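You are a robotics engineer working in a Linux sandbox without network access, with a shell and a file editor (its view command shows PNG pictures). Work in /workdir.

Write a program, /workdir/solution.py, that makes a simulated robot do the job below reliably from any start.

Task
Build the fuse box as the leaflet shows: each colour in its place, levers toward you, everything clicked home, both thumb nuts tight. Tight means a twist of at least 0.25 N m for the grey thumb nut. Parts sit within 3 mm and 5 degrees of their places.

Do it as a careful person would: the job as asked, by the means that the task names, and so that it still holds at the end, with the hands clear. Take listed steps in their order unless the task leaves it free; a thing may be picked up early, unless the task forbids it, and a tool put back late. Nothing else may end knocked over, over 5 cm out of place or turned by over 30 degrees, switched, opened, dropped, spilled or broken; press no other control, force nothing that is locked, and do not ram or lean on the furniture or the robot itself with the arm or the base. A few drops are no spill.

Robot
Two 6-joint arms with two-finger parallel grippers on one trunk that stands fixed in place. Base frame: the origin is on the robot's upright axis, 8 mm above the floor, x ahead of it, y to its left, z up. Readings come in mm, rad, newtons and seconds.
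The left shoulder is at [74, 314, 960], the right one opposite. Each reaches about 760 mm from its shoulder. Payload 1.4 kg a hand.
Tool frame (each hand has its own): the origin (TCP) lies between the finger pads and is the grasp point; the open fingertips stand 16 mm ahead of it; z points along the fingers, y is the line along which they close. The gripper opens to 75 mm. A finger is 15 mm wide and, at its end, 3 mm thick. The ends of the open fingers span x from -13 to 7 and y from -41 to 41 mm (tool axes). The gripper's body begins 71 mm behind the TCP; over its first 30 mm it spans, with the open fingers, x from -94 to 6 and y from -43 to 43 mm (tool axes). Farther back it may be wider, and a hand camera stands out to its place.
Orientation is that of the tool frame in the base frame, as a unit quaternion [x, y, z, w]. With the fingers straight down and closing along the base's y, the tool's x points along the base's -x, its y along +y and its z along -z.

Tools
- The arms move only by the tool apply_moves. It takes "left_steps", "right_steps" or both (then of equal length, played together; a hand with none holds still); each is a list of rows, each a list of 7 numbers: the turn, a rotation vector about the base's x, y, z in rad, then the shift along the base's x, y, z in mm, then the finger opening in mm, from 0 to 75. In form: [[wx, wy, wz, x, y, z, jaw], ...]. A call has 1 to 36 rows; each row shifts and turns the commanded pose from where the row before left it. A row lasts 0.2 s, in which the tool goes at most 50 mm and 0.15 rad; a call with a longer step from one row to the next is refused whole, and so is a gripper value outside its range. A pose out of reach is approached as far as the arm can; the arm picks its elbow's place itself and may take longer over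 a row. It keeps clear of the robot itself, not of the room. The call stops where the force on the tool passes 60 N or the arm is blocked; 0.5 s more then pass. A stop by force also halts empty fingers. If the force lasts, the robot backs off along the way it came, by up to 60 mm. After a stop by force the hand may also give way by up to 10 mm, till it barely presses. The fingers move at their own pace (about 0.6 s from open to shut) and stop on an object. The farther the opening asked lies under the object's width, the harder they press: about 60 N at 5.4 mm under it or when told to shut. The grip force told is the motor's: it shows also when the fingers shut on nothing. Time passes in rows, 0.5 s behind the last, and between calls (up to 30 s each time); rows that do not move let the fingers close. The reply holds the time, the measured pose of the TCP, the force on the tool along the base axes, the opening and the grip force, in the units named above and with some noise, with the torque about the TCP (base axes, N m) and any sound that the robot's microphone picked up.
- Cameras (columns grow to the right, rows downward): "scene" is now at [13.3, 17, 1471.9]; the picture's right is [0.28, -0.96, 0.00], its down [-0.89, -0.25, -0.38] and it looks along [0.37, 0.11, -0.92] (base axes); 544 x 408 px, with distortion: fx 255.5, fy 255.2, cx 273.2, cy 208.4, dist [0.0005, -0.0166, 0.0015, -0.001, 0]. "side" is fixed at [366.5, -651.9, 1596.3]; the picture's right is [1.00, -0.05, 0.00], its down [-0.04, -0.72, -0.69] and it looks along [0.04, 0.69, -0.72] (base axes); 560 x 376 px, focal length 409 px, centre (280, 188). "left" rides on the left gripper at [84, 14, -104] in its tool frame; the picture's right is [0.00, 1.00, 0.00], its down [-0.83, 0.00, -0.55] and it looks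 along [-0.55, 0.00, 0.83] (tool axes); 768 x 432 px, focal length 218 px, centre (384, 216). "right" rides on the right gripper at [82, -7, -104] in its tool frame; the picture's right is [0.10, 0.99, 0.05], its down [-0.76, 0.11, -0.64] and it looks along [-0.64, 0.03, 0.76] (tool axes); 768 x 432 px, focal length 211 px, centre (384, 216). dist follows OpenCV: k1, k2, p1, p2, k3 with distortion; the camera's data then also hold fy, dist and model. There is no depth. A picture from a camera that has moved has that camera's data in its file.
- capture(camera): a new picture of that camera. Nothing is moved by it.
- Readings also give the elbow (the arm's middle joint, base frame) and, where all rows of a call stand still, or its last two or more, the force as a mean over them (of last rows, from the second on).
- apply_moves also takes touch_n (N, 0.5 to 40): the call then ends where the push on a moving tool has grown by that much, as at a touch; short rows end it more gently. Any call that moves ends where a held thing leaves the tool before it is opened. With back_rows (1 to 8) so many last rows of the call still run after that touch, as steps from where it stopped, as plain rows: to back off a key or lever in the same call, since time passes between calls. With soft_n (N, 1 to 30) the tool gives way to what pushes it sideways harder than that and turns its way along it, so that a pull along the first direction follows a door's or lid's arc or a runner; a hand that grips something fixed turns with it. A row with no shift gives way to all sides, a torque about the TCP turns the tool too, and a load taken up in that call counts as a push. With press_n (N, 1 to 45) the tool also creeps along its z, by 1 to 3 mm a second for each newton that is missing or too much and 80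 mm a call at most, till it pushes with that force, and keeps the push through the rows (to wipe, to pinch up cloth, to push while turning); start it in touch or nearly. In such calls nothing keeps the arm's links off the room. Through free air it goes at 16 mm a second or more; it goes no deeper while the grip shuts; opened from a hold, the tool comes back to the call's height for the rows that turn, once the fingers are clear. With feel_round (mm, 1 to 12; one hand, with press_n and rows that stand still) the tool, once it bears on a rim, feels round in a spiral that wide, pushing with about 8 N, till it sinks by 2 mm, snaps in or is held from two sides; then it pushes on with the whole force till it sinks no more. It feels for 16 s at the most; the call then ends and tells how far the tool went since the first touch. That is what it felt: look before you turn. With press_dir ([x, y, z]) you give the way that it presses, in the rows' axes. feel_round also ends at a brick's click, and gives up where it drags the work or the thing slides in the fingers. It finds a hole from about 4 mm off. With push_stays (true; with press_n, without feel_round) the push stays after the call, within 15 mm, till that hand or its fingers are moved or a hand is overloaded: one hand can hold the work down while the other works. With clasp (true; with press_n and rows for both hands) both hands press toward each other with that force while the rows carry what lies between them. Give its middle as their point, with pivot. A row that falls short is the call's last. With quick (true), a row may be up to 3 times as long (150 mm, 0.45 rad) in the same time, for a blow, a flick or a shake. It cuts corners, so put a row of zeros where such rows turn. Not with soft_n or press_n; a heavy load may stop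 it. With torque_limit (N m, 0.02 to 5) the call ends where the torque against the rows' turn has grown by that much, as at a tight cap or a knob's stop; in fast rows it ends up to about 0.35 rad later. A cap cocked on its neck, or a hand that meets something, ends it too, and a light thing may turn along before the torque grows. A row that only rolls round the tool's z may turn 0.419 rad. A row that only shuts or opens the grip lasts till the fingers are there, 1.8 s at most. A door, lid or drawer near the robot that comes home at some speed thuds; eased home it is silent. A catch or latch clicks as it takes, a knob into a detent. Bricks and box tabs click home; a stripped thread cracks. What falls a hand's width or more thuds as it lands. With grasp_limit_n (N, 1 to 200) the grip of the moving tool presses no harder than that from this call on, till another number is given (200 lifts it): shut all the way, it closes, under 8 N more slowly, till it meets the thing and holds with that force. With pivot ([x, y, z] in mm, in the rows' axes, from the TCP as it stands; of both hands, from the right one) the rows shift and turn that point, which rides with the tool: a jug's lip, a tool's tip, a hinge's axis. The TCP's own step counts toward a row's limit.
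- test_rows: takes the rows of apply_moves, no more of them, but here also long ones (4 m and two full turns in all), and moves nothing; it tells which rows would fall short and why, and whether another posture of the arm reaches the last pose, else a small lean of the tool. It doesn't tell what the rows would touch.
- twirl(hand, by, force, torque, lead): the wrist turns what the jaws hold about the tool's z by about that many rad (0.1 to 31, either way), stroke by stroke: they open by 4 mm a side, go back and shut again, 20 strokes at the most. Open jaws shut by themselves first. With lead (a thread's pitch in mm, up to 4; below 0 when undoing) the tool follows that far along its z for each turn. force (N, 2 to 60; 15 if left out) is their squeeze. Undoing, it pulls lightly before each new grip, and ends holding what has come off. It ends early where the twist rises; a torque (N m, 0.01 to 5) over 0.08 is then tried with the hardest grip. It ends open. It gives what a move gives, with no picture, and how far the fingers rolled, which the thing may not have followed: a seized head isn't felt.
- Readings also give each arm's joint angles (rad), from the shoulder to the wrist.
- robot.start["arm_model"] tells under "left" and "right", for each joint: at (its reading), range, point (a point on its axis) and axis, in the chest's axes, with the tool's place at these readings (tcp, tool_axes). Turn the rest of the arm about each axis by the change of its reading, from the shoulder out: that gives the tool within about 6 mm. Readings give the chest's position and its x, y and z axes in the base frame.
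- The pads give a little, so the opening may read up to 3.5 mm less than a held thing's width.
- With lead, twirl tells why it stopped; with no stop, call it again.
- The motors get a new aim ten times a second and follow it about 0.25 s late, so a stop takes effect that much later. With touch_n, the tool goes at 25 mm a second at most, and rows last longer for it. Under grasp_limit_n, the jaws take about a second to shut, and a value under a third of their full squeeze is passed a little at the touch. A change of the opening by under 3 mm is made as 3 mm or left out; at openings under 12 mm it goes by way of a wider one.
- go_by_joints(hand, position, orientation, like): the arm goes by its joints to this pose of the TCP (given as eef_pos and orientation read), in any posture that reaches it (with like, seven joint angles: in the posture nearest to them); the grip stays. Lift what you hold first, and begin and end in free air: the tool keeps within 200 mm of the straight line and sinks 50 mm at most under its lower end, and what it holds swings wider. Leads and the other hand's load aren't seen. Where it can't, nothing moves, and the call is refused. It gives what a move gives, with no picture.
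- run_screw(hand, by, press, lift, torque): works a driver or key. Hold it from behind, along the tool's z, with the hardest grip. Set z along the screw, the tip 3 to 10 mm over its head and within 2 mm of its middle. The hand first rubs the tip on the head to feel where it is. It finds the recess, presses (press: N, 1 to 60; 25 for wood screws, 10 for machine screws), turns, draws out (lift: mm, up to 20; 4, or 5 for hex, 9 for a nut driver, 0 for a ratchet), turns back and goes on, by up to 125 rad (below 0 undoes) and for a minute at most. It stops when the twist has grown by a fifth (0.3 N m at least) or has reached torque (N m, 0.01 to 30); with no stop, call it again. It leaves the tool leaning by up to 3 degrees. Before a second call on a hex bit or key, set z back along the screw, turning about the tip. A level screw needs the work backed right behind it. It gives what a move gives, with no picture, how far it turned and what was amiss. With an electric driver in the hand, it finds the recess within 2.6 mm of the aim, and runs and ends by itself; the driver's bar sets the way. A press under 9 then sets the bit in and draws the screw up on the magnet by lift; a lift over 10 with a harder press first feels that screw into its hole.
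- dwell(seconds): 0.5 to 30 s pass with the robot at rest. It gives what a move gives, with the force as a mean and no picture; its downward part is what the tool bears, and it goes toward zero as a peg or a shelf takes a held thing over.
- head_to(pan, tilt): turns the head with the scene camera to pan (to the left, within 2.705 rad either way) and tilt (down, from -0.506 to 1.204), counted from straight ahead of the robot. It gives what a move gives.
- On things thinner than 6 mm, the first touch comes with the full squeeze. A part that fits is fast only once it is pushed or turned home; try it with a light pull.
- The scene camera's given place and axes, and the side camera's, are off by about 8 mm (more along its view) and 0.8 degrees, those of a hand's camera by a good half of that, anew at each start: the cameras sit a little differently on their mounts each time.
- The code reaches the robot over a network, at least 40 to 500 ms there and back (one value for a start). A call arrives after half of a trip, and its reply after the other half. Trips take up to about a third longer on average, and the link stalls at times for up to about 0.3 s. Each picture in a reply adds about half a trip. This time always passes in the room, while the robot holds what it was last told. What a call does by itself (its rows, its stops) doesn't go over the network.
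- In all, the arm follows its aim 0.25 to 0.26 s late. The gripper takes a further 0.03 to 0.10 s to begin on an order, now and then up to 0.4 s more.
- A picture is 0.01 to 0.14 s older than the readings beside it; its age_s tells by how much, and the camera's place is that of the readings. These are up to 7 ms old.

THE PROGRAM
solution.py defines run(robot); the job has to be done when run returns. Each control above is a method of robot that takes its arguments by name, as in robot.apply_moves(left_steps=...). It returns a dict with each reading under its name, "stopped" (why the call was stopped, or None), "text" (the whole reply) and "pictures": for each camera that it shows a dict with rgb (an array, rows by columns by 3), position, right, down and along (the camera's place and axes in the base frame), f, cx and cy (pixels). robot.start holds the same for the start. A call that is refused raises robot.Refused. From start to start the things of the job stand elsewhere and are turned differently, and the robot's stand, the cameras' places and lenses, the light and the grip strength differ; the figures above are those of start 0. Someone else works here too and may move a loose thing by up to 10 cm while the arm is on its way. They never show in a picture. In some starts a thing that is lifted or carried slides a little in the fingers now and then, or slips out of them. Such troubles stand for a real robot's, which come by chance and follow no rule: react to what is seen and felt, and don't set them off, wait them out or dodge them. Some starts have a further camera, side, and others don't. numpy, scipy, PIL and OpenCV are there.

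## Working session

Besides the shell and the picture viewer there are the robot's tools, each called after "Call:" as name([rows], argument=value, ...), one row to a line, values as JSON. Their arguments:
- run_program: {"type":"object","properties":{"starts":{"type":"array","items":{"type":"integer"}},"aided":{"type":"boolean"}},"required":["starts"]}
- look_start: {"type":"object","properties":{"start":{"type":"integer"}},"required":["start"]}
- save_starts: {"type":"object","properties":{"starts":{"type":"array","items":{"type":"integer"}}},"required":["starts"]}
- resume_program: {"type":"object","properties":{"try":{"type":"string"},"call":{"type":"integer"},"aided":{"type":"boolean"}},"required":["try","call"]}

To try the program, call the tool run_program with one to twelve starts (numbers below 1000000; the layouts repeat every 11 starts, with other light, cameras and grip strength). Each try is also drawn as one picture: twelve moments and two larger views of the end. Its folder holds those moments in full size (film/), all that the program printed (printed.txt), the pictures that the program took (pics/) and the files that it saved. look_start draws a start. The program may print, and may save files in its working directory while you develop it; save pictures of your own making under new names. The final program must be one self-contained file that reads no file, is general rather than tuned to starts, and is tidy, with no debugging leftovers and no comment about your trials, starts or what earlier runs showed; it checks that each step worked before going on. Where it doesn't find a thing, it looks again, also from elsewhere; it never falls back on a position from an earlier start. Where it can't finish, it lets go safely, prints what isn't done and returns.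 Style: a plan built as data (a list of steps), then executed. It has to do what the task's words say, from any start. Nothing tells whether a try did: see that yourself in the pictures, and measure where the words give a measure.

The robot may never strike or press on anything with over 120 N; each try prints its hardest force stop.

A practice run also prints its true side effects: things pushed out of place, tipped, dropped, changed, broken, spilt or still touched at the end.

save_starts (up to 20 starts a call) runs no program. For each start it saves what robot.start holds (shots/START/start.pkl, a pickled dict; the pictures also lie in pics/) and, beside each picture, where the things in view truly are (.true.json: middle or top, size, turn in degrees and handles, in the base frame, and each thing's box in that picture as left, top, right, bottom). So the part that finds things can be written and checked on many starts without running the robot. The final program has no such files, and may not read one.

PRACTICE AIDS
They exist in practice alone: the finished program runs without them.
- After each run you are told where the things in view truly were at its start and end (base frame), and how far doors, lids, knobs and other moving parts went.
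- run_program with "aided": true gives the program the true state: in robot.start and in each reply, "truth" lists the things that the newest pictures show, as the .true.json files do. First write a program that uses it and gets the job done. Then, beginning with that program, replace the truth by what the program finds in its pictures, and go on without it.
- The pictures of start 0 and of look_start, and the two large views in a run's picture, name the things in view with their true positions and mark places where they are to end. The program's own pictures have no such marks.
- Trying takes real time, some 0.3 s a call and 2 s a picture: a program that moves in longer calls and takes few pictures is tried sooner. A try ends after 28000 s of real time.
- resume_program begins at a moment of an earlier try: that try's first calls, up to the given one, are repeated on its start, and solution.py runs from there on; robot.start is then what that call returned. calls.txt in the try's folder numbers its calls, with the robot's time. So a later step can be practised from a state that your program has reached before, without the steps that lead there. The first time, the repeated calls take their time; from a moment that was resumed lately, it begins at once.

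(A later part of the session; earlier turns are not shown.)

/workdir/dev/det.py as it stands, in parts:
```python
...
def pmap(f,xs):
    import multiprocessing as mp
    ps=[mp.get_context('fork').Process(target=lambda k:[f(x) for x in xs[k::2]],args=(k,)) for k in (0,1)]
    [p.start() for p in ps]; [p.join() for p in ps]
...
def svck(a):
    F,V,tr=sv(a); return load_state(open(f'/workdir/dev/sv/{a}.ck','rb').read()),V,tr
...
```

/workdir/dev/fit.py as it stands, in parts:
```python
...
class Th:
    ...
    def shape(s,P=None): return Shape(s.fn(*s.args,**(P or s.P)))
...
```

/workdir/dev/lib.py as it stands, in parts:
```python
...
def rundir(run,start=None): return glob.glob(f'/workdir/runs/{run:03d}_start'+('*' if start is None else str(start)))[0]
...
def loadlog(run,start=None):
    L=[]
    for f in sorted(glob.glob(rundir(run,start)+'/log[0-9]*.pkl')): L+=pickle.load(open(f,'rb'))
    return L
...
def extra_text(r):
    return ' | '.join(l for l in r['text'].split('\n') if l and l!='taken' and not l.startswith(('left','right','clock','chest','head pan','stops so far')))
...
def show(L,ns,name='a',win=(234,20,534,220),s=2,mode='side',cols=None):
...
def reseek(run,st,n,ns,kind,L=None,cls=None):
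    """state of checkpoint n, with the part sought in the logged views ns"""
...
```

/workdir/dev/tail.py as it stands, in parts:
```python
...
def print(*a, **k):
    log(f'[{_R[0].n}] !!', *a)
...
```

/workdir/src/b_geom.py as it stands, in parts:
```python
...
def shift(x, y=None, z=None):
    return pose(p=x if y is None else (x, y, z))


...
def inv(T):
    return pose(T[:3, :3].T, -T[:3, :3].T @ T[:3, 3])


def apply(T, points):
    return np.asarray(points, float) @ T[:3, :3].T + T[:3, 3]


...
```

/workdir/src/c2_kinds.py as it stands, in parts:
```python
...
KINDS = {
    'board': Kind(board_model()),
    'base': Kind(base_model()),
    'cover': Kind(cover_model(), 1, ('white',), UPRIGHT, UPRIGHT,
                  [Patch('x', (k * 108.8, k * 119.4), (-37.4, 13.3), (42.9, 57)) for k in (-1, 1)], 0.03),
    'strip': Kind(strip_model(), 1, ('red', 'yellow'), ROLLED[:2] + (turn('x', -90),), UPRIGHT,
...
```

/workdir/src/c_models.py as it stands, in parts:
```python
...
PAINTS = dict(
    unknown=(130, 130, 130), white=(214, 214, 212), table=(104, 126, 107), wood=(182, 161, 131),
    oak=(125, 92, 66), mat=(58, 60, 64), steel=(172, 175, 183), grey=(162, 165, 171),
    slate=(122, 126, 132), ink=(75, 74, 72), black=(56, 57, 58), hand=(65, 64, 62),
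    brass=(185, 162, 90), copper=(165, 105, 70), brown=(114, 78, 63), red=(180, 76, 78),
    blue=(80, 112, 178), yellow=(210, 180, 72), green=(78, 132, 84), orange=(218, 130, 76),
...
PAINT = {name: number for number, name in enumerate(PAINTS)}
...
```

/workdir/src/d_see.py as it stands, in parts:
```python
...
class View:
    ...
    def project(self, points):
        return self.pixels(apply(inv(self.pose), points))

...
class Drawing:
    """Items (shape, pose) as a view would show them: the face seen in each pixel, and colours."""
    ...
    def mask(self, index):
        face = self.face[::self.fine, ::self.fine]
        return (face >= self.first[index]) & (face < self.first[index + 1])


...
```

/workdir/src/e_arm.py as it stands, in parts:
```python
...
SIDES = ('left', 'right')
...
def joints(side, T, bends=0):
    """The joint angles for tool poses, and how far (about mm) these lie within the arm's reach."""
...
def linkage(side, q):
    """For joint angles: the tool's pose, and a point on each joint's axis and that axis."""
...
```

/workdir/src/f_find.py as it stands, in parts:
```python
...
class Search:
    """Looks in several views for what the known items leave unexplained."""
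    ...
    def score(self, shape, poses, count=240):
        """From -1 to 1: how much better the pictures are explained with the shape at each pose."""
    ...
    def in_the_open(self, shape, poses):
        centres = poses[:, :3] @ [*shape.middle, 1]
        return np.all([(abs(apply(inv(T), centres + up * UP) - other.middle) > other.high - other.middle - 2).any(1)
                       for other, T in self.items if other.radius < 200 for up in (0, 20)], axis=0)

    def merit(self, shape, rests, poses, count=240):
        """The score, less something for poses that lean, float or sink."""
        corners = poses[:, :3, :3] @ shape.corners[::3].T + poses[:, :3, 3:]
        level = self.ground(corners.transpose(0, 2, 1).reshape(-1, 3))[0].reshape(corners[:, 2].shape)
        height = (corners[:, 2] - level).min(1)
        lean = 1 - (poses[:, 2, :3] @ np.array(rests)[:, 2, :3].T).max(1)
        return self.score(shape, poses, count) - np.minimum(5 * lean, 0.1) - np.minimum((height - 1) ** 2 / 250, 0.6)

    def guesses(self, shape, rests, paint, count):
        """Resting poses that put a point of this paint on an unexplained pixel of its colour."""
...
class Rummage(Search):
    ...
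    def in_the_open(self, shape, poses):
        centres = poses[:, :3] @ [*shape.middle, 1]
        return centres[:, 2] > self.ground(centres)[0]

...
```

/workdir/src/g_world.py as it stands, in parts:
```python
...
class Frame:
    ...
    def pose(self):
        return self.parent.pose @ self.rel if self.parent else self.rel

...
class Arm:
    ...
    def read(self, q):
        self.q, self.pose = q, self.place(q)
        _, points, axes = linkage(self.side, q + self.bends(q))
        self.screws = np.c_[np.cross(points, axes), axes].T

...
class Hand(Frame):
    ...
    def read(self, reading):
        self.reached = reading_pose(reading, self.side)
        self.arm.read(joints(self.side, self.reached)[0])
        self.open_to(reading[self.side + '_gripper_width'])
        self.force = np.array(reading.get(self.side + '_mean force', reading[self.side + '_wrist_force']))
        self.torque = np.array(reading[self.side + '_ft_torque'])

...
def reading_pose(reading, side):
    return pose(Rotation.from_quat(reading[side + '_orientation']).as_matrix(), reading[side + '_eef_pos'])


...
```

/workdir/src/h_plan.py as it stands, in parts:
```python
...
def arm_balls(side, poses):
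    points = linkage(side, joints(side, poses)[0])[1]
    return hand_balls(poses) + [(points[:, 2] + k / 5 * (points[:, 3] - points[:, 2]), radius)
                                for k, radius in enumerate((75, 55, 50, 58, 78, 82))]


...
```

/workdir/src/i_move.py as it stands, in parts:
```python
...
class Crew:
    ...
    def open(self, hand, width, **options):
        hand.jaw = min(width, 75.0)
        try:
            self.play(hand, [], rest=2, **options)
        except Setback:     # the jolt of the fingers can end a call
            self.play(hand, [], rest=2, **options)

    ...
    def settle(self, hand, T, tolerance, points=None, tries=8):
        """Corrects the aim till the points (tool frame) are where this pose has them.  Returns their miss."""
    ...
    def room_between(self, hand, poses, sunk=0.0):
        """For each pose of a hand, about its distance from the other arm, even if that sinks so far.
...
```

```bash
cd /workdir && cat > /tmp/t.py <<'E'
L=loadlog(30,84)
F,p,V=reseek(30,84,848,[852,854,856,858],'blue busbar',L); print(p.rel is not None)
W=F.world; S=Search(V,W); K=KINDS[p.kind]
G=ck(30,84,848); q=[x for x in G.world.parts if x.kind==p.kind][0]
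T=shift(54,37,0)@q.pose; T,u=S.settle(p.shape,T,(10,8,5,3,2)); print(u,S.score(p.shape,T[None]),S.merit(p.shape,K.rests,T[None]),apply(inv(W.board.pose)@T,p.shape.middle),S.in_the_open(p.shape,T[None]))
g=S.guesses(p.shape,K.rests,'blue',30000); print(len(g))
for v,code,odds,known in zip(V,S.codes,S.odds,S.known):
    for pt in ([0,2.8,6],[0,-2.8,6],[0,0,40]):
        x,y=v.project(apply(T,np.array(pt))).astype(int); c=code[y,x]
        print(v.rgb[y,x].round(),odds[PAINT['blue'],:,c].round(1),known[y,x].round(1),list(PAINTS)[odds[:,:,c].max(1).argmax()],end=' | ')
    print()
print(PAINTS, V[0].palette[PAINT['table']], F.hands[0].gain)
E
./q "$(cat /tmp/t.py)"
```

```text
False
0.2336564119995145 [-0.122] [-0.139] [-529.488  149.635   -7.649] [ True]
9217
[102. 180. 309.] [0.  0.8] 0.7 blue | [112. 184. 309.] [0.  0.1] 0.7 blue | [166. 215. 181.] [0. 0.] 3.2 table | 
[149. 210. 309.] [0.  0.1] 0.7 blue | [153. 214. 309.] [0.  0.2] 0.7 blue | [190. 236. 206.] [0. 0.] 2.1 table | 
[ 87. 167. 309.] [0. 0.] 0.7 blue | [ 90. 163. 309.] [0.  0.1] 0.7 blue | [160. 207. 174.] [0. 0.] 4.0 table | 
[ 65. 153. 309.] [0. 0.] 0.7 blue | [ 64. 154. 296.] [0.  0.3] 0.7 blue | [153. 199. 166.] [0. 0.] 4.0 table | 
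{'unknown': (130, 130, 130), 'white': (214, 214, 212), 'table': (104, 126, 107), 'wood': (182, 161, 131), 'oak': (125, 92, 66), 'mat': (58, 60, 64), 'steel': (172, 175, 183), 'grey': (162, 165, 171), 'slate': (122, 126, 132), 'ink': (75, 74, 72), 'black': (56, 57, 58), 'hand': (65, 64, 62), 'brass': (185, 162, 90), 'copper': (165, 105, 70), 'brown': (114, 78, 63), 'red': (180, 76, 78), 'blue': (80, 112, 178), 'yellow': (210, 180, 72), 'green': (78, 132, 84), 'orange': (218, 130, 76), 'fir': (54, 101, 56), 'bronze': (138, 105, 46), 'zinc': (165, 166, 170), 'hole': (22, 22, 22)} [149.131 194.335 159.195] [1.212 1.287 1.305]
```

```bash
cd /workdir && export OMP_NUM_THREADS=1 && (python3 dev/sv.py 30_80 30_84 30_85 30_81 & python3 dev/sv.py 30_76 30_77 30_78; wait) 2>&1 | tail -20; ./q "pmap(detect,['30_80','30_84','30_85','30_81','30_76','30_77','30_78'])" 2>&1 | cut -c1-260 | tail -30; ls dev/sv/*.ck | wc -l
```

```text
30_80 {'scene': 1, 'left': 10, 'right': 15} 16 0.969
30_76 {'scene': 1, 'left': 14, 'right': 10} 16 1.022
30_77 {'scene': 1, 'left': 10, 'right': 16} 16 1.003
30_84 {'scene': 1, 'left': 10, 'right': 15} 16 0.959
30_78 {'scene': 1, 'left': 14, 'right': 9} 16 1.027
30_85 {'scene': 1, 'left': 14, 'right': 10} 16 1.014
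30_81 {'scene': 1, 'left': 14, 'right': 9} 16 0.984
30_80 52s [('cover', 'd23 tilt0/0'), ('earth bar', 'd22 tilt90/90'), ('grommet', 'd27 tilt1/0'), ('grommet', 'd31 tilt2/0')] []
30_84 57s [('grommet', 'd15 tilt1/0')] []
30_85 52s [] []
30_81 53s [] []
30_76 54s [] []
30_77 53s [] []
30_78 53s [] []
49
```

```bash
cd /workdir && cat > /tmp/t.py <<'E'
def one(a):
    try: F,V,tr=svck(a)
    except Exception as e: return
    W=F.world; out=[]
    for side,vs in (('l',V[:len(V)//2]),('r',V[len(V)//2:])):
        S={}
        for v in vs:
            items=W.items(); d=Drawing(v,items+v.own,fine=1); P=(d.paint*(d.rise>.9))[d.face]; base=d.mask(1)
            for n in ('white','wood','table','blue','red','yellow','brown','slate','black'):
                m=cv2.erode((P==PAINT[n]).astype(np.uint8),np.ones((3,3) if n in('white','wood','table') else (2,2)))>0
                if n=='white': S.setdefault('base',[]).append(v.rgb[m&base]); m&=~base
                S.setdefault(n,[]).append(v.rgb[m])
        f=lambda n,x,p=50:np.percentile(x.sum(1),p)/sum(PAINTS.get(n,PAINTS['white'])) if len(x)>10 else 0
        w=[f('wood',x,60) for x in S['wood'] if len(x)>200]
        out.append(' '.join('%3d'%(100*f(n,np.vstack(x))) for n,x in S.items())+' w%d-%d'%(100*min(w),100*max(w))+' g%.2f'%W.hands['left' if side=='l' else 'right'].gain.mean())
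    print(a,' | '.join(out),flush=True)
print('      bas whi woo tab blu red yel bro sla bla')
pmap(one,[a for a in svs() if int(a[:2])>=26])
E
OMP_NUM_THREADS=1 ./q "$(cat /tmp/t.py)"
```

```text
      bas whi woo tab blu red yel bro sla blaTraceback (most recent call last):
  File "/workdir/dev/q.py", line 1, in <module>
    exec(open('/workdir/dev/lib.py').read()); exec(sys.argv[1])
                                              ~~~~^^^^^^^^^^^^^
  File "<string>", line 18, in <module>
ValueError: invalid literal for int() with base 10: '9_'
```

```bash
cd /workdir && sed -i "s/int(a\[:2\])>=26/int(a.split('_')[0])>=26/" /tmp/t.py && OMP_NUM_THREADS=1 ./q "$(cat /tmp/t.py)"
```

```text
      bas whi woo tab blu red yel bro sla bla
26_35  95 104  86  94 107 103 105 119 113 110 w78-109 g1.19 |  96 122  95  97  85  88  96 126 115 132 w93-115 g1.22
26_34  93 105  96  82 101 112  75  62 106 141 w81-113 g1.24 |  95 115  90  77 104 122 121 100 108 132 w81-103 g1.13
26_38  93 105  95 110  95 107 111 133 125 127 w74-120 g1.03 |  97 103  93 104  90 108 112 141 107 124 w84-123 g1.01
26_36  95 114  93 104 121 114 107 127 129 131 w73-113 g1.35 |  96 121  98  98 107 106  92 127 112 150 w97-116 g1.17
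26_42  94 108  99 100 110 104 110 124 107 145 w86-122 g1.10 |  96 105  95  96 109 117 101 116  88 144 w85-114 g1.08
26_39  91 110  93  98 102 108 107 104 112 112 w86-111 g1.11 |  94 107  94  92  97  82 103 121 100 141 w85-115 g1.15
29_69  98 103  94  91 106  95 103 141 123  95 w84-108 g1.27 |  96 105  98  96 109  87 103 150 162 136 w87-127 g1.05
26_52  92 111  91 109 109  98  96  90 113 127 w88-112 g1.18 |  96 106 100 101  95  97 100 135 113 109 w86-110 g0.97
29_72  95 116 107 110 103 101 111 112 117 109 w102-132 g1.48 |  96 114 104 103 108  97 109 134 116 152 w89-127 g1.17
29_71  95 105 102 103  92 108 115 126 106 101 w93-113 g1.16 |  97 100 100  94  80  93  96 132  96 128 w87-115 g0.97
29_74  96  92  84  84  87 106  97 112  99  97 w84-105 g1.04 |  96 107  91  83  94  93  97 116  98 118 w80-112 g0.96
29_73  96 109  94 112 101 111 103 107 110 107 w71-113 g1.09 |  96  98  89  92  98  94 107 122  89 122 w87-97 g1.02
30_76  97  97  95  96 117 113 100 125 118 135 w94-113 g0.86 |  97 107  97  89 109  97 106 134 104 115 w95-116 g0.93
29_75  96 109  87  86 108 110 114 117  97 116 w77-113 g1.28 |  97 127  99  92  86 100 116 118  95 150 w93-116 g1.15
30_78  93 104  94  85  98 104 101  99 109  92 w88-106 g1.08 |  97 100  91  84  93  95 107  92  96 112 w87-111 g1.05
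30_77  96  99  87  91 110  92  98 109 107 108 w82-107 g1.26 |  97 108  92  81  95  99 102 123 104 114 w92-102 g1.10
30_81  96 116  92  84 110 103 106 107 104 111 w88-111 g1.07 |  96 126 103  91 117 119 129 146 113 137 w93-113 g1.12
30_80  97 104  90  81 109 130  88 131 112 113 w71-105 g1.28 |  96 116 101  85 100  88  95 133 119 132 w94-116 g1.07
30_85  95 107  99  86  95 110  98 116 109 104 w96-123 g1.03 |  98 104 107  87  98 105 105 129 112 129 w98-128 g0.91
30_84  95 116  93 124  97 118  82  87 116  88 w66-116 g1.12 |  92  92 107 115 103 101 100 152 117 154 w107-112 g0.84
```

```bash
cd /workdir && cat > /tmp/t.py <<'E'
for st in (76,77,78,80,81,84,85):
    last={}
    for e in loadlog(30,st):
        if 'gain' in e:
            c=e['kw']['camera']
            if c not in last or (last[c]!=e['gain']).any(): print(st,e['n'],c,e['gain'].round(2),e['palette'][[2,3]].round().tolist()); last[c]=e['gain']
E
OMP_NUM_THREADS=1 ./q "$(cat /tmp/t.py)"
```

```text
76 44 left [0.82 0.88 0.88] [[99.0, 122.0, 104.0], [183.0, 164.0, 135.0]]
76 59 right [0.91 0.93 0.96] [[98.0, 118.0, 98.0], [192.0, 170.0, 137.0]]
76 163 right [0.89 0.91 0.94] [[99.0, 118.0, 98.0], [196.0, 173.0, 138.0]]
76 199 left [0.86 0.93 0.92] [[101.0, 124.0, 105.0], [190.0, 171.0, 140.0]]
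76 918 left [1.05 1.13 1.11] [[121.0, 149.0, 125.0], [264.0, 237.0, 190.0]]
76 1023 right [1.   1.02 1.06] [[114.0, 137.0, 114.0], [228.0, 203.0, 162.0]]
77 43 left [1.26 1.18 1.35] [[94.0, 118.0, 112.0], [176.0, 157.0, 128.0]]
77 46 right [1.09 1.06 1.15] [[85.0, 104.0, 96.0], [176.0, 155.0, 126.0]]
77 976 left [1.72 1.63 1.87] [[126.0, 158.0, 152.0], [263.0, 237.0, 195.0]]
77 1050 right [1.42 1.38 1.5 ] [[111.0, 137.0, 126.0], [230.0, 202.0, 165.0]]
78 43 left [1.13 1.05 1.07] [[91.0, 123.0, 102.0], [187.0, 166.0, 135.0]]
78 61 right [1.09 1.03 1.05] [[89.0, 118.0, 94.0], [177.0, 154.0, 123.0]]
78 686 left [1.38 1.29 1.31] [[112.0, 151.0, 125.0], [244.0, 216.0, 176.0]]
78 716 right [1.25 1.18 1.2 ] [[105.0, 140.0, 111.0], [218.0, 190.0, 152.0]]
80 43 right [1.02 1.05 1.14] [[86.0, 117.0, 93.0], [193.0, 170.0, 137.0]]
80 57 left [1.14 1.29 1.41] [[87.0, 120.0, 99.0], [188.0, 163.0, 134.0]]
80 509 left [1.2  1.36 1.5 ] [[93.0, 128.0, 107.0], [218.0, 191.0, 159.0]]
80 536 right [1.12 1.16 1.28] [[93.0, 127.0, 103.0], [222.0, 195.0, 157.0]]
80 1268 left [1.3  1.48 1.63] [[96.0, 132.0, 109.0], [243.0, 212.0, 176.0]]
80 1272 right [1.48 1.55 1.71] [[120.0, 167.0, 138.0], [309.0, 275.0, 225.0]]
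80 1873 right [1.35 1.42 1.58] [[116.0, 160.0, 134.0], [288.0, 258.0, 214.0]]
80 1882 left [1.31 1.5  1.64] [[99.0, 136.0, 112.0], [255.0, 222.0, 182.0]]
81 43 left [1.04 1.08 1.09] [[94.0, 118.0, 105.0], [180.0, 160.0, 130.0]]
81 60 right [1.09 1.14 1.13] [[97.0, 118.0, 104.0], [201.0, 177.0, 143.0]]
81 1023 right [1.15 1.2  1.2 ] [[103.0, 126.0, 110.0], [220.0, 193.0, 157.0]]
81 1059 left [1.24 1.3  1.32] [[119.0, 148.0, 133.0], [257.0, 230.0, 188.0]]
84 43 right [0.77 0.87 0.88] [[123.0, 152.0, 123.0], [195.0, 180.0, 143.0]]
84 57 left [1.08 1.14 1.14] [[134.0, 173.0, 141.0], [192.0, 168.0, 132.0]]
84 319 left [1.21 1.29 1.3 ] [[149.0, 194.0, 159.0], [236.0, 210.0, 166.0]]
84 341 right [0.84 0.95 0.96] [[136.0, 168.0, 135.0], [213.0, 193.0, 153.0]]
85 43 left [1.02 1.06 1.  ] [[90.0, 117.0, 107.0], [195.0, 173.0, 144.0]]
85 59 right [0.88 0.94 0.9 ] [[87.0, 111.0, 102.0], [207.0, 182.0, 148.0]]
85 157 right [0.9  0.96 0.92] [[90.0, 114.0, 104.0], [207.0, 183.0, 149.0]]
85 172 left [1.08 1.12 1.06] [[94.0, 121.0, 112.0], [204.0, 180.0, 151.0]]
```

```bash
cd /workdir && ./q "
L=loadlog(30,78); calls(L,777,797,'brown comb'); calls(L,823,832,'brown comb')
for n in (786,790,792,796,810,828):
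    e=cap(L,n); print(e['n'],[ (apply(T,kshape(k,e['scale']).middle).round(1).tolist(),s,round(u,2)) for k,T,s,u,h in e['things'] if k in('brown busbar','board')],apply(e['hands']['left'][0],lowest_tip(e['hands']['left'][0])).round(1))
show(L,[790,792,796,828],win=(234,100,534,280),s=2,mode='over',cols=2)" | cut -c1-200
```

```text
777 l 7 [6.8, -19.9, -2.4]  -> [611.6, 581.0, 764.4] F [4, 2, -3] w 0.0 
778 cap l [614, 625, 736] y102 t90 [733, 739] base 0.00
779 l 3 [0.4, -1.2, -12.1]  -> [611.8, 581.1, 753.1] F [-3, 0, 1] w 0.0 
780 cap l [614, 625, 736] y102 t90 [733, 739] base 0.00
781 l 2 [-0.2, 0.2, -1.7]  -> [611.8, 581.0, 752.6] F [-2, 0, 1] w 0.0 
782 l 2 [-0.2, -0.1, -1.5]  -> [611.5, 581.6, 751.2] F [-3, -1, 2] w 0.0 
783 l 30 [-43.4, 153.2, -23.7]  -> [584.3, 740.0, 746.5] F [-4, -5, 7] w 0.0 
784 l 8 [15.2, 3.6, 22.6]  -> [586.5, 738.3, 749.8] F [4, 3, 0] w 0.0 
785 l 4 [-0.1, -0.0, 16.1]  -> [585.2, 737.4, 763.6] F [1, 0, -1] w 0.0 
786 cap l [590, 783, 736] y102 t90 [733, 739] base 0.00
787 l 2 [0.0, 0.0, 0.0]  -> [585.2, 737.4, 763.6] F [1, 0, -2] w 0.0 
788 l 34 [3.0, 17.7, 0.1]  -> [588.3, 753.2, 765.7] F [-1, -1, 1] w 0.0 
789 cap l [590, 783, 736] y102 t90 [733, 739] base 0.00
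790 l 3 [-2.1, 2.1, -12.0]  -> [586.2, 755.1, 754.0] F [-4, -3, 3] w 0.0 
791 cap l [590, 783, 736] y102 t90 [733, 739] base 0.00
792 l 2 [-0.5, 2.2, -2.2]  -> [586.1, 757.4, 752.2] F [-3, -3, 2] w 0.0 
793 l 27 [-152.0, -33.5, -31.2]  -> [448.5, 732.1, 740.2] F [5, 2, 1] w 0.0 
794 l 9 [15.3, 9.2, 26.1]  -> [447.8, 733.9, 746.2] F [2, 2, -3] w 0.0 
795 l 4 [0.0, 0.0, 16.1]  -> [448.3, 735.0, 762.6] F [2, 2, -2] w 0.0 
796 cap l [590, 783, 736] y102 t90 [733, 739] base 0.00
797 l 11 [-27.9, 32.7, 111.5]  -> [419.9, 767.4, 875.6] F [-2, -4, 0] w 15.0 
823 l 2 [0.0, 0.0, 0.0]  -> [522.6, 630.2, 899.5] F [4, 2, 0] w 0.0 
824 l 10 [58.8, 121.9, -135.7]  -> [583.1, 753.0, 764.9] F [-2, -2, 2] w 0.0 
825 cap l [586, 783, 736] y102 t90 [733, 739] base 0.00
826 l 3 [1.1, 1.7, -11.5]  -> [583.7, 753.4, 753.5] F [-4, -4, 2] w 0.0 
827 cap l [586, 783, 736] y102 t90 [733, 739] base 0.00
828 l 2 [-0.1, 0.6, -1.2]  -> [583.1, 753.7, 752.4] F [-3, -3, 3] w 0.0 
829 l 27 [-152.5, -32.1, -32.3]  -> [445.6, 733.8, 744.8] F [3, 2, 2] w 0.0 
830 l 8 [13.0, 7.5, 22.2]  -> [447.0, 733.1, 747.2] F [0, 0, 0] w 0.0 
831 l 4 [-0.0, -0.0, 16.2]  -> [444.7, 729.5, 757.2] F [1, 1, -2] w 0.0 
832 cap l [451, 762, 736] y103 t90 [733, 739] base 0.00
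786 [([504.1, 225.6, 741.3], 196, np.float64(0.3)), ([603.9, 768.5, 734.8], 283, np.float64(0.55))] [604.4 727.1 751.1]
789 [([504.1, 225.5, 741.3], 66, np.float64(0.17)), ([602.8, 769.5, 734.7], 164, np.float64(0.28))] [605.9 746.8 754. ]
791 [([504.1, 225.5, 741.3], 54, np.float64(0.15)), ([603.0, 769.6, 734.7], 185, np.float64(0.28))] [603.8 748.6 742. ]
796 [([504.1, 225.5, 741.3], 169, np.float64(0.0)), ([464.6, 748.5, 734.7], 182, np.float64(0.03))] [464.3 730.9 754. ]
809 [([504.0, 225.6, 740.6], 58, np.float64(0.47)), ([603.9, 766.5, 733.9], 180, np.float64(0.27))] [605.3 747.1 742. ]
827 [([504.0, 225.6, 740.2], 57, np.float64(0.53)), ([599.7, 765.7, 733.5], 186, np.float64(0.24))] [600.3 746.2 740.5]Traceback (most recent call last):
  File "/workdir/dev/q.py", line 1, in <module>
    exec(open('/workdir/dev/lib.py').read()); exec(sys.argv[1])
                                              ~~~~^^^^^^^^^^^^^
  File "<string>", line 5, in <module>
  File "<string>", line 64, in show
  File "<string>", line 53, in eview
KeyError: 'camera'
```

```bash
cd /workdir && awk -F'[][]' '$2>=655 && $2<=730' runs/030_start81/trace.txt | cut -c1-160;  awk -F'[][]' '$2>=960 && $2<=1130' runs/030_start81/trace.txt | cut -c1-160; ./q "
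L=loadlog(30,81); calls(L,674,704,'two amp')" | cut -c1-220
```

```text
[661] green pick c2.3 r at[6,0,52] yy z[-0.3,0.0,-1.0] sk0 lean15
[674] green fit c0.0
[699] !! green: the left arm fell short
[699] green fit c0.8
[725] !! green: the left arm fell short
[725] green fit c0.7
[968] !! green: the left arm fell short
[968] green lay c8.3 [367.0,-243.0]
[1022] green pick c4.3 r at[7,0,52] yy z[-0.7,0.0,-0.7] sk0 lean45
[1030] !! green: the fingers do not get round the green
[1030] green pick c5.4 r at[5,0,52] yy z[-0.7,0.0,-0.7] sk0 lean45
[1038] !! green: the fingers do not get round the green
[1038] green pick c6.6 r at[3,0,59] yy z[-0.7,0.0,-0.7] sk0 lean45
[1049] green fit c0.0
[1100] orange pick c10.4 l at[0,0,52] yy z[-0.9,0.0,-0.5] sk0 lean30
[1111] orange lay c0.0 [350.0,-220.0]
[1125] orange pick c2.2 r at[6,0,52] yy z[-0.3,0.0,-1.0] sk0 lean18
674 r 17 [207.8, -64.3, 86.8]  -> [525.4, -53.4, 907.4] F [8, 2, 0] w 41.3 
675 cap r [524, -51, 874] y-83 t1 [840, 907] | green [75.6, -0.1, 83.8] [-0.2, -0.4, 0.2] 297 0.32 base 0.49
676 r 2 [-0.5, 2.4, -3.3]  -> [525.1, -51.1, 904.3] F [5, 1, -1] w 41.3 
677 r 2 [-0.5, 0.4, -14.7]  -> [524.3, -51.1, 889.6] F [5, 1, -1] w 41.3 
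678 r 2 [0.2, 0.5, -15.9]  -> [525.2, -49.9, 876.2] F [2, 1, 1] w 41.3 
679 r 2 [-0.6, -0.6, -3.9]  -> [523.2, -50.8, 870.1] F [6, 2, 0] w 41.3 
680 r 2 [1.1, 0.2, -12.8]  -> [525.4, -50.6, 859.0] F [0, 0, 0] w 41.3 
681 r 2 [-0.9, 0.1, -17.3]  -> [524.4, -50.0, 841.6] F [2, 0, 1] w 41.3 
682 l 30 [188.2, -544.1, -149.4]  -> [418.9, -22.2, 823.6] F [-2, 2, 1] w 15.0 
683 cap l [524, -47, 809] y-83 t0 [776, 843] | green [71.4, 0.4, 19.0] [0.1, 0.0, 0.2] 139 0.46 base 0.48
684 cap r [524, -47, 809] y-83 t0 [776, 843] | green [71.3, 0.3, 19.3] [0.0, 0.1, 0.3] 191 0.51 base 0.56
685 r 2 [-0.5, 2.0, -4.7]  -> [523.6, -47.9, 836.9] F [-1, 0, -1] w 41.3 
686 cap l [523, -45, 804] y-83 t0 [771, 838] | green [68.7, -0.1, 14.5] [0.1, 0.6, 0.3] 136 0.40 base 0.49
687 cap r [523, -45, 804] y-83 t0 [771, 838] | green [68.7, -0.1, 14.6] [0.0, 0.5, 0.4] 181 0.53 base 0.51
688 r 2 [0.0, 0.1, -0.3]  -> [524.2, -48.0, 835.8] F [2, 1, -1] w 41.3 
689 r 2 [-0.4, 0.2, 0.4]  -> [523.5, -47.5, 835.8] F [-1, -1, -1] w 41.3 
690 r 5 [0.0, 0.0, -4.0]  -> [523.2, -48.0, 832.8] F [-1, 0, 0] w 41.3 
691 r 5 [0.0, 0.0, -4.0]  -> [523.6, -48.0, 830.0] F [-2, 0, 0] w 41.3 
692 r 3 [0.0, 0.0, -1.5]  -> [523.4, -47.6, 829.7] F [2, 0, 2] w 41.3 
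693 r 3 [0.0, 0.0, -1.2]  -> [523.3, -47.5, 829.5] F [4, 1, 3] w 41.3 
694 r 3 [0.0, 0.0, -1.0]  -> [523.3, -47.6, 829.1] F [6, 0, 5] w 41.3 
695 cap l [523, -44, 797] y-83 t1 [764, 831] | green [67.7, -0.4, 7.6] [-0.2, 1.1, -0.3] 125 0.41 base 0.48
696 cap r [523, -44, 797] y-83 t1 [764, 831] | green [67.5, -0.2, 7.8] [-0.1, 1.2, -0.1] 174 0.50 base 0.51
697 l 33 [-188.3, 544.7, 149.7]  -> [418.1, -20.4, 922.5] F [5, -6, -2] w 15.0 the left forearm leant on something, up to 4 N
698 l 3 [0.0, 0.0, 0.0]  -> [418.1, -20.4, 922.3] F [2, -2, -1] w 15.0 
699 l 28 [-187.5, 542.5, 50.3]  -> [231.9, 520.8, 976.0] F [0, 0, -1] w 15.0 
700 r 8 [0.3, -3.7, 85.8]  -> [523.7, -50.6, 910.5] F [4, 1, -1] w 41.3 
701 cap r [522, -46, 877] y-83 t0 [844, 911] | green [70.2, -0.8, 87.3] [0.0, 0.6, -0.1] 300 0.30 base 0.47
702 r 2 [1.0, -1.4, 0.0]  -> [525.6, -51.8, 912.6] F [-6, -1, -2] w 41.3 
703 r 2 [-0.8, 0.0, -8.1]  -> [523.0, -52.8, 901.0] F [7, 2, 0] w 41.3 
704 r 2 [1.5, 0.9, 2.3]  -> [526.1, -50.9, 906.0] F [-6, -3, -1] w 41.3 
```

```bash
cd /workdir && cat > /tmp/t.py <<'E'
import re
for d in sorted(glob.glob('runs/02[6-9]_*')+glob.glob('runs/030_*')):
    run,st=int(d[5:8]),int(d.split('start')[1]); out=[]
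    for e in loadlog(run,st):
        t=extra_text(e['r']) if 'text' in e['r'] else ''
        if e['n'] and t and not re.fullmatch(r'.{0,12}heard[^|]*',t) and 'held thing left' not in t: out.append((e['n'],t[:90]))
    print(run,st,out[:12],flush=True)
E
OMP_NUM_THREADS=1 ./q "$(cat /tmp/t.py)" | cut -c1-900
```

```text
26 34 []
26 35 []
26 36 []
26 38 []
26 39 []
26 42 []
26 52 []
28 55 []
28 56 []
28 58 []
28 59 []
28 60 []
28 62 []
28 65 []
29 68 []
29 69 []
29 71 []
29 72 [(1119, 'stopped in row 20 (left hand): the arm was blocked; the commanded pose is now the measured')]
29 73 []
29 74 []
29 75 []
30 76 []
30 77 []
30 78 []
30 80 []
30 81 [(697, 'the left forearm leant on something, up to 4 N'), (723, 'the left forearm leant on something, up to 4 N'), (724, 'the left forearm leant on something, up to 4 N'), (725, 'the left forearm leant on something, up to 5 N'), (752, 'the left forearm leant on something, up to 6 N'), (753, 'the left forearm leant on something, up to 5 N'), (754, 'the left forearm leant on something, up to 5 N'), (906, 'the left forearm leant on something, up to 6 N'), (907, 'the left forearm leant on something, up to 6 N'), (908, 'the left forearm leant on something, up to 5 N'), (936, 'the left forearm leant on something, up to 5 N'), (937, 'the left forearm leant on something, up to 4 N')]
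30 84 []
30 85 []
```

```bash
cd /workdir; cat src/e_arm.py; cat > /tmp/t.py <<'E'
L=loadlog(30,81); D={e['n']:e for e in L}
F=ck(30,81,673)
for n in (682,694,697,698):
    r=D[n]['r']
    for h in F.hands: h.read(r)
    l=F.world.hands['left']; R=F.world.hands['right']
    A,B=arm_balls('left',l.pose[None]),arm_balls('right',R.pose[None])
    g=np.array([[np.linalg.norm(a-b)-r1-r2 for b,r2 in B] for a,r1 in A])
    print(n,F.room_between(l,l.pose[None]),np.unravel_index(g.argmin(),g.shape),l.arm.q.round(2),R.arm.q.round(2),r['right_wrist_force'],r['right_eef_pos'])
print([(a[0].round().tolist(),r) for a,r in A]); print([(a[0].round().tolist(),r) for a,r in B])
rows=np.array(D[697]['kw']['left_steps']); print(rows[:,:6].cumsum(0).round(1)[:12])
show(L,[695,696],win=None,s=1,mode='raw',cols=2)
E
OMP_NUM_THREADS=1 ./q "$(cat /tmp/t.py)"; ls runs/030_start81/film
```

```text
# --------------------------------------------------------------------------------------------
# The arms' geometry
# --------------------------------------------------------------------------------------------

SIDES = ('left', 'right')
ROOT = {'left': np.array([60, 300, 959.9]), 'right': np.array([60, -300, 959.9])}
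UPPER, FORE, BEND, LINK = 264.0, np.hypot(60, 245), np.arctan2(60, 245), 74.0
WRIST = np.array([-44.0, 0.0, -166.3])      # the wrist's centre in the tool frame
LOWEST = np.array([-2.58, -1.535, 0.035, -1.535, 0.035, -2.059])
HIGHEST = np.array([2.58, 2.059, 3.054, 1.535, 3.106, 2.059])
GIVE = np.array([0.17, 0.16, 0.15, 2.5, 4.5, 4.5]) * DEG      # how far each motor yields to 1 N m
FLEX = np.array([0, 0.03, 0.08, 0.07, 0.43, 0]) * DEG         # and each joint beyond what the motor reads
RESERVE = 10.0      # of the reach is used only in need, because a straight arm strays from its readings
STRETCHED = np.array([0, 1.0, 1.2, 0.6, 1.57, 0])     # a usual posture at work


def dot(a, b):
    return (a * b).sum(-1)


def joints(side, T, bends=0):
    """The joint angles for tool poses, and how far (about mm) these lie within the arm's reach."""
    x, z = T[..., :3, 0], T[..., :3, 2]
    wrist = T[..., :3, 3] + T[..., :3, :3] @ WRIST - ROOT[side]
    out = unit(wrist * [1, 1, 0])
    lean = np.arctan2(dot(z, out), z[..., 2]) % (2 * np.pi)
    r, h = dot(wrist, out) - 20 - LINK * np.sin(lean), wrist[..., 2] - LINK * np.cos(lean)
    elbow = np.arccos(np.clip((r * r + h * h - UPPER ** 2 - FORE ** 2) / (2 * UPPER * FORE), -1, 1))
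    shoulder = np.arctan2(r, h) - np.arctan2(FORE * np.sin(elbow), UPPER + FORE * np.cos(elbow))
    hinge = np.cos(lean)[..., None] * out - np.sin(lean)[..., None] * UP
    q = np.stack([np.arctan2(out[..., 1], out[..., 0]), shoulder, elbow + BEND, lean - shoulder - elbow - BEND,
                  np.arccos(np.clip(dot(z, np.cross(UP, out)), -1, 1)),
                  np.arctan2(dot(np.cross(hinge, x), z), dot(hinge, x))], -1) - bends
    slack = UPPER + FORE - np.hypot(r, h)
    return q, np.minimum(np.maximum(slack - RESERVE, slack / 4), 150 * np.minimum(q - LOWEST, HIGHEST - q).min(-1))


def linkage(side, q):
    """For joint angles: the tool's pose, and a point on each joint's axis and that axis."""
    q = np.moveaxis(np.asarray(q, float), -1, 0)[..., None]
    out = np.concatenate([np.cos(q[0]), np.sin(q[0]), 0 * q[0]], -1)
    across = np.cross(UP, out)

    def toward(angle):
        return np.sin(angle) * out + np.cos(angle) * UP

    lean = q[1] + q[2] + q[3]
    shoulder = ROOT[side] + 20 * out
    elbow = shoulder + UPPER * toward(q[1])
    fore = elbow + FORE * toward(q[1] + q[2] - BEND)
    wrist = fore + LINK * toward(lean)
    hinge = toward(lean + np.pi / 2)
    z = np.sin(q[4]) * toward(lean) + np.cos(q[4]) * across
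    x = np.cos(q[5]) * hinge + np.sin(q[5]) * np.cross(z, hinge)
    T = np.zeros(out.shape[:-1] + (4, 4))
    T[..., :3, :3], T[..., 3, 3] = np.stack([x, np.cross(z, x), z], -1), 1
    T[..., :3, 3] = wrist - T[..., :3, :3] @ WRIST
    points = np.stack([ROOT[side] + 0 * out, shoulder, elbow, fore, wrist, wrist], -2)
    return T, points, np.stack([UP + 0 * out, across, across, across, hinge, z], -2)


def torques(side, q):
    """About the torque of the arm's own weight on each joint, in N m."""
    T, points, axes = linkage(side, q)
    masses = [(1.2, 1, points[1:3].mean(0)), (0.9, 2, points[2:4].mean(0)), (0.5, 3, points[3:5].mean(0)),
              (0.75, 5, apply(T, [-40, 0, -105]))]
    return sum(dot(axes, np.cross(centre - points, -UP)) * kg * 0.00981 * (np.arange(6) <= last)
               for kg, last, centre in masses)


def leverage(side, q, point):
    """The torque on each joint (N m) for 1 N along each axis, at a point of the tool."""
    T, points, axes = linkage(side, q)
    return np.cross(axes, apply(T, point) - points) / 1000


def flexed(side, q, force, point):
    """Where a point of the tool is when a force acts on it."""
    return apply(linkage(side, q + FLEX * (leverage(side, q, point) @ force))[0], point)


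def braced(side, aim, force, point):
    """The aim with which the arm stays where it is under a force at a point of the tool."""
    q = joints(side, shift(-0.3 * force * UP) @ aim)[0]
    return linkage(side, np.clip(q - GIVE * (leverage(side, q, point) @ force), LOWEST + 0.01, HIGHEST - 0.01))[0]
682 [50.692] (np.int64(11), np.int64(6)) [-0.98  0.74  1.68  0.33  1.05  1.26] [0.33 0.99 1.   1.06 1.28 1.79] [0.1, -0.9, 0.8] [524.4, -50.0, 841.6]
694 [49.957] (np.int64(11), np.int64(6)) [-0.98  0.74  1.68  0.33  1.05  1.26] [0.32 1.   1.04 1.   1.26 1.8 ] [6.3, -0.3, 4.8] [523.3, -47.6, 829.1]
697 [30.133] (np.int64(11), np.int64(6)) [-0.98  0.57  1.53  0.66  1.05  1.27] [0.32 1.   1.05 1.   1.26 1.8 ] [3.5, -0.3, 3.7] [523.3, -47.7, 829.2]
698 [29.889] (np.int64(11), np.int64(6)) [-0.98  0.57  1.53  0.66  1.06  1.27] [0.32 1.   1.05 1.   1.26 1.8 ] [4.1, 0.4, 3.4] [523.3, -47.7, 829.2]
[([411.0, -32.0, 919.0], np.float64(16.0)), ([392.0, -39.0, 936.0], np.float64(23.0)), ([370.0, -47.0, 957.0], np.float64(33.0)), ([341.0, -62.0, 980.0], np.float64(69.0)), ([294.0, -64.0, 1038.0], np.float64(66.0)), ([377.0, 40.0, 1030.0], np.float64(28.0)), ([146.0, 163.0, 1183.0], 75), ([171.0, 122.0, 1168.0], 55), ([197.0, 82.0, 1154.0], 50), ([222.0, 41.0, 1139.0], 58), ([248.0, -0.0, 1125.0], 78), ([274.0, -41.0, 1110.0], 82)]
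[([518.0, -65.0, 816.0], np.float64(16.0)), ([519.0, -80.0, 838.0], np.float64(23.0)), ([521.0, -97.0, 864.0], np.float64(33.0)), ([524.0, -125.0, 894.0], np.float64(69.0)), ([526.0, -149.0, 964.0], np.float64(66.0)), ([514.0, -17.0, 945.0], np.float64(28.0)), ([290.0, -227.0, 1105.0], 75), ([336.0, -213.0, 1092.0], 55), ([383.0, -198.0, 1080.0], 50), ([430.0, -183.0, 1068.0], 58), ([476.0, -168.0, 1055.0], 78), ([523.0, -154.0, 1043.0], 82)]
[[  0.    0.    0.   -0.    0.   -0. ]
 [ -0.   -0.   -0.   -0.    0.   24.5]
 [ -0.   -0.   -0.   -0.    0.1  48.9]
 [ -0.   -0.   -0.   -0.1   0.1  73.4]
 [ -0.   -0.   -0.   -0.1   0.2  97.8]
 [ -0.   -0.   -0.   -0.2   0.3 122.2]
 [ -0.   -0.   -0.   -0.2   0.4 146.6]
 [ -0.    0.    0.1  17.1  33.  144.7]
 [ -0.1   0.    0.2  31.4  66.4 143. ]
 [ -0.1   0.1   0.3  42.5 100.2 141.4]
 [ -0.1   0.1   0.5  50.6 134.  139.8]
 [ -0.1   0.1   0.6  55.7 167.7 138.5]]
00_0s.png
01_52s.png
02_171s.png
03_271s.png
04_427s.png
05_657s.png
06_1003s.png
07_1236s.png
08_1530s.png
09_1882s.png
10_2576s.png
11_2973s.png
```

```bash
cd /workdir && cat > /tmp/t.py <<'E'
def motor(side,P,k=60):
    _,pts,ax=linkage(side,joints(side,P)[0]); return pts[:,4]-k*ax[:,4]
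for d in sorted(glob.glob('runs/02[89]_*')+glob.glob('runs/030_*')):
    run,st=int(d[5:8]),int(d.split('start')[1]); L=[e for e in loadlog(run,st) if 'left_eef_pos' in e['r']]
    P={s:np.array([reading_pose(e['r'],s) for e in L]) for s in SIDES}; out=[]
    for s,o in (SIDES,SIDES[::-1]):
        m=motor(s,P[s]); B=arm_balls(o,P[o])+[(motor(o,P[o]),60)]
        g=np.array([np.linalg.norm(m-b,axis=1)-60-r for b,r in B]); k,i=np.unravel_index(g.argmin(),g.shape); out.append(f"{s[0]} {g.min():.0f} ball{k} n{L[i]['n']}")
    print(run,st,out,flush=True)
E
OMP_NUM_THREADS=1 ./q "$(cat /tmp/t.py)"
```

```text
28 55 ['l 89 ball12 n82', 'r 46 ball11 n95']
28 56 ['l 68 ball3 n896', 'r 38 ball10 n375']
28 58 ['l 51 ball11 n1307', 'r 41 ball3 n143']
28 59 ['l 45 ball5 n772', 'r 45 ball3 n106']
28 60 ['l 37 ball9 n113', 'r 44 ball5 n210']
28 62 ['l 58 ball11 n963', 'r 20 ball10 n1040']
28 65 ['l 33 ball3 n70', 'r 41 ball11 n881']
29 68 ['l 37 ball3 n70', 'r 14 ball11 n1009']
29 69 ['l 49 ball11 n610', 'r 72 ball3 n433']
29 71 ['l 42 ball10 n126', 'r 58 ball5 n215']
29 72 ['l 23 ball3 n72', 'r 21 ball5 n110']
29 73 ['l 57 ball6 n1802', 'r 18 ball11 n2253']
29 74 ['l 45 ball3 n791', 'r 18 ball10 n711']
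29 75 ['l 67 ball3 n1149', 'r 13 ball6 n379']
30 76 ['l 45 ball12 n1385', 'r 30 ball3 n113']
30 77 ['l 65 ball3 n808', 'r 40 ball11 n1129']
30 78 ['l 53 ball12 n169', 'r -0 ball7 n586']
30 80 ['l 71 ball10 n111', 'r 52 ball3 n162']
30 81 ['l -11 ball7 n791', 'r 33 ball5 n102']
30 84 ['l 51 ball11 n1308', 'r 24 ball3 n67']
30 85 ['l 53 ball12 n757', 'r 10 ball10 n305']
```

```bash
cd /workdir && cat dev/jumps.py | cut -c1-240
```

```text
def jumps(rs):
    run,st=rs; L=loadlog(run,st); prev=None; out=[]; last={}
    for e in L:
        if 'things' not in e: continue
        R=inv(e['things'][0][1])@e['things'][1][1]
        tr={t['name']:np.array(t['centre']) for t in e['r'].get('truth',[]) if 'earth' in t['name']}
        if prev is not None and e['n']>45:
            d=gap(prev[1],R)
            if np.linalg.norm(d[:2])>2.5 or abs(d[5])>.02:
                mv=[round(float(np.linalg.norm(tr[k]-last[k]))) for k in tr if k in last]
                out.append('%d:%s %.1f° n%d s%.2f t%s'%(e['n'],d[:2].round().tolist(),d[5]/DEG,*e['things'][1][2:4],mv))
        prev=e['n'],R; last.update(tr)
    print(run,st,' | '.join(out),flush=True)
```

```bash
cd /workdir && cat > dev/others.py <<'E'
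def others(rs):
    """true jumps of parts that are not being worked on"""
    import re
    run,st=rs; L=loadlog(run,st); acts=[(int(m[1]),m[2]) for l in open(rundir(run,st)+'/trace.txt') if (m:=re.match(r'\[(\d+)\] ([a-z ]+?) (pick|drag|lay|fit|hand_over|tighten)',l))]
    seen={}; out=[]
    for e in L:
        for t in e['r'].get('truth',[]):
            S=seen.setdefault(t['name'],[]); c=np.array(t['centre']); k=[s for s in S if np.linalg.norm(s[0]-c)<7]
            if k: k[0][:]=c,e['n']; continue
            if e['n']>42 and S:
                kind=[a for a,b in TN.items() if t['name'].startswith(b)][0]; s=min(S,key=lambda s:np.linalg.norm(s[0]-c))
                cur=[a for a in acts if a[0]<=e['n']][-2:]
                if kind not in [a[1] for a in cur]: out.append(f"{kind} {s[1]}-{e['n']} {(c-s[0]).astype(int).tolist()} while {cur[-1][1] if cur else ''}")
            S.append([c,e['n']])
    print(run,st,out,flush=True)
E
OMP_NUM_THREADS=1 ./q "
exec(open('dev/others.py').read())
for d in sorted(glob.glob('runs/02[689]_*')+glob.glob('runs/030_*')): others((int(d[5:8]),int(d.split('start')[1])))" | cut -c1-400
```

```text
26 34 []
26 35 []
26 36 ['green 187-188 [-31, -34, 0] while switch']
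26 38 []
26 39 []
26 42 ['grommet 718-719 [1, 8, 0] while brown busbar', 'grommet 718-719 [2, 8, 0] while brown busbar', 'red 718-719 [3, 7, 0] while brown busbar', 'blue 718-719 [1, 7, 0] while brown busbar', 'blue 718-719 [3, 7, 0] while brown busbar', 'orange 718-719 [4, 7, 0] while brown busbar']
26 52 []
28 55 ['brown busbar 46-47 [-9, -4, -9] while grommet']
28 56 []
28 58 []
28 59 ['grommet 341-342 [-1, 4, 8] while blue', 'earth bar 341-342 [-2, 4, 7] while blue', 'switch 341-342 [-1, 3, 9] while blue', 'red 341-342 [-1, 3, 8] while blue', 'grommet 362-363 [-5, -5, 7] while blue', 'earth bar 342-363 [0, -7, 1] while blue']
28 60 []
28 62 []
28 65 []
29 68 []
29 69 ['cover 296-297 [-6, -4, 0] while grommet', 'yellow 770-771 [-78, -93, -3] while blue']
29 71 []
29 72 []
29 73 ['green 44-45 [-10, -2, 0] while grommet', 'yellow 252-253 [1, -26, -8] while grommet', 'green 252-253 [15, -30, -9] while grommet', 'green 315-316 [-1, 8, -2] while grommet', 'cover 1395-1396 [9, 5, 0] while yellow', 'green 1556-1557 [1, 1, -10] while blue', 'switch 1595-1596 [-205, -189, 0] while green', 'orange 1595-1596 [-48, -25, 0] while green', 'green 2542-2543 [-7, -3, 0] while nut',
29 74 ['switch 1251-1252 [-7, 1, 0] while blue busbar', 'blue busbar 1295-1296 [2, 7, 0] while cover', 'earth bar 1295-1296 [2, 7, 0] while cover', 'red 1295-1296 [2, 7, 0] while cover', 'yellow 1295-1296 [2, 7, 0] while cover', 'blue 1295-1296 [2, 7, 0] while cover', 'red 1295-1296 [2, 7, 0] while cover', 'orange 1295-1296 [2, 7, 0] while cover', 'grommet 1312-1313 [3, 11, 0] while cover', 'brown
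29 75 ['brown busbar 1468-1469 [-4, 8, 0] while nut', 'cover 1468-1469 [-4, 6, 0] while nut', 'earth bar 1468-1469 [-4, 8, 0] while nut', 'red 1468-1469 [-5, 6, 0] while nut', 'blue 1468-1469 [-2, 7, 0] while nut', 'yellow 1468-1469 [-5, 6, 0] while nut', 'blue 1468-1469 [-6, 6, 0] while nut', 'yellow 1468-1469 [-4, 6, 0] while nut', 'blue 1468-1469 [-4, 7, 0] while nut', 'green 1468-1469 [-6, 6, 
30 76 ['brown busbar 608-609 [7, -2, -7] while yellow']
30 77 ['brown busbar 121-122 [-8, -4, -9] while grommet']
30 78 []
30 80 ['grommet 1019-1020 [4, 25, 0] while blue busbar', 'grommet 1019-1020 [8, 24, 0] while blue busbar', 'brown busbar 1019-1020 [6, 19, 0] while blue busbar', 'earth bar 1019-1020 [6, 18, 0] while blue busbar', 'switch 1019-1020 [3, 21, 0] while blue busbar', 'red 1019-1020 [7, 20, 0] while blue busbar', 'blue 1019-1020 [8, 21, 0] while blue busbar', 'yellow 1019-1020 [5, 21, 0] while blue busb
30 81 []
30 84 []
30 85 []
```

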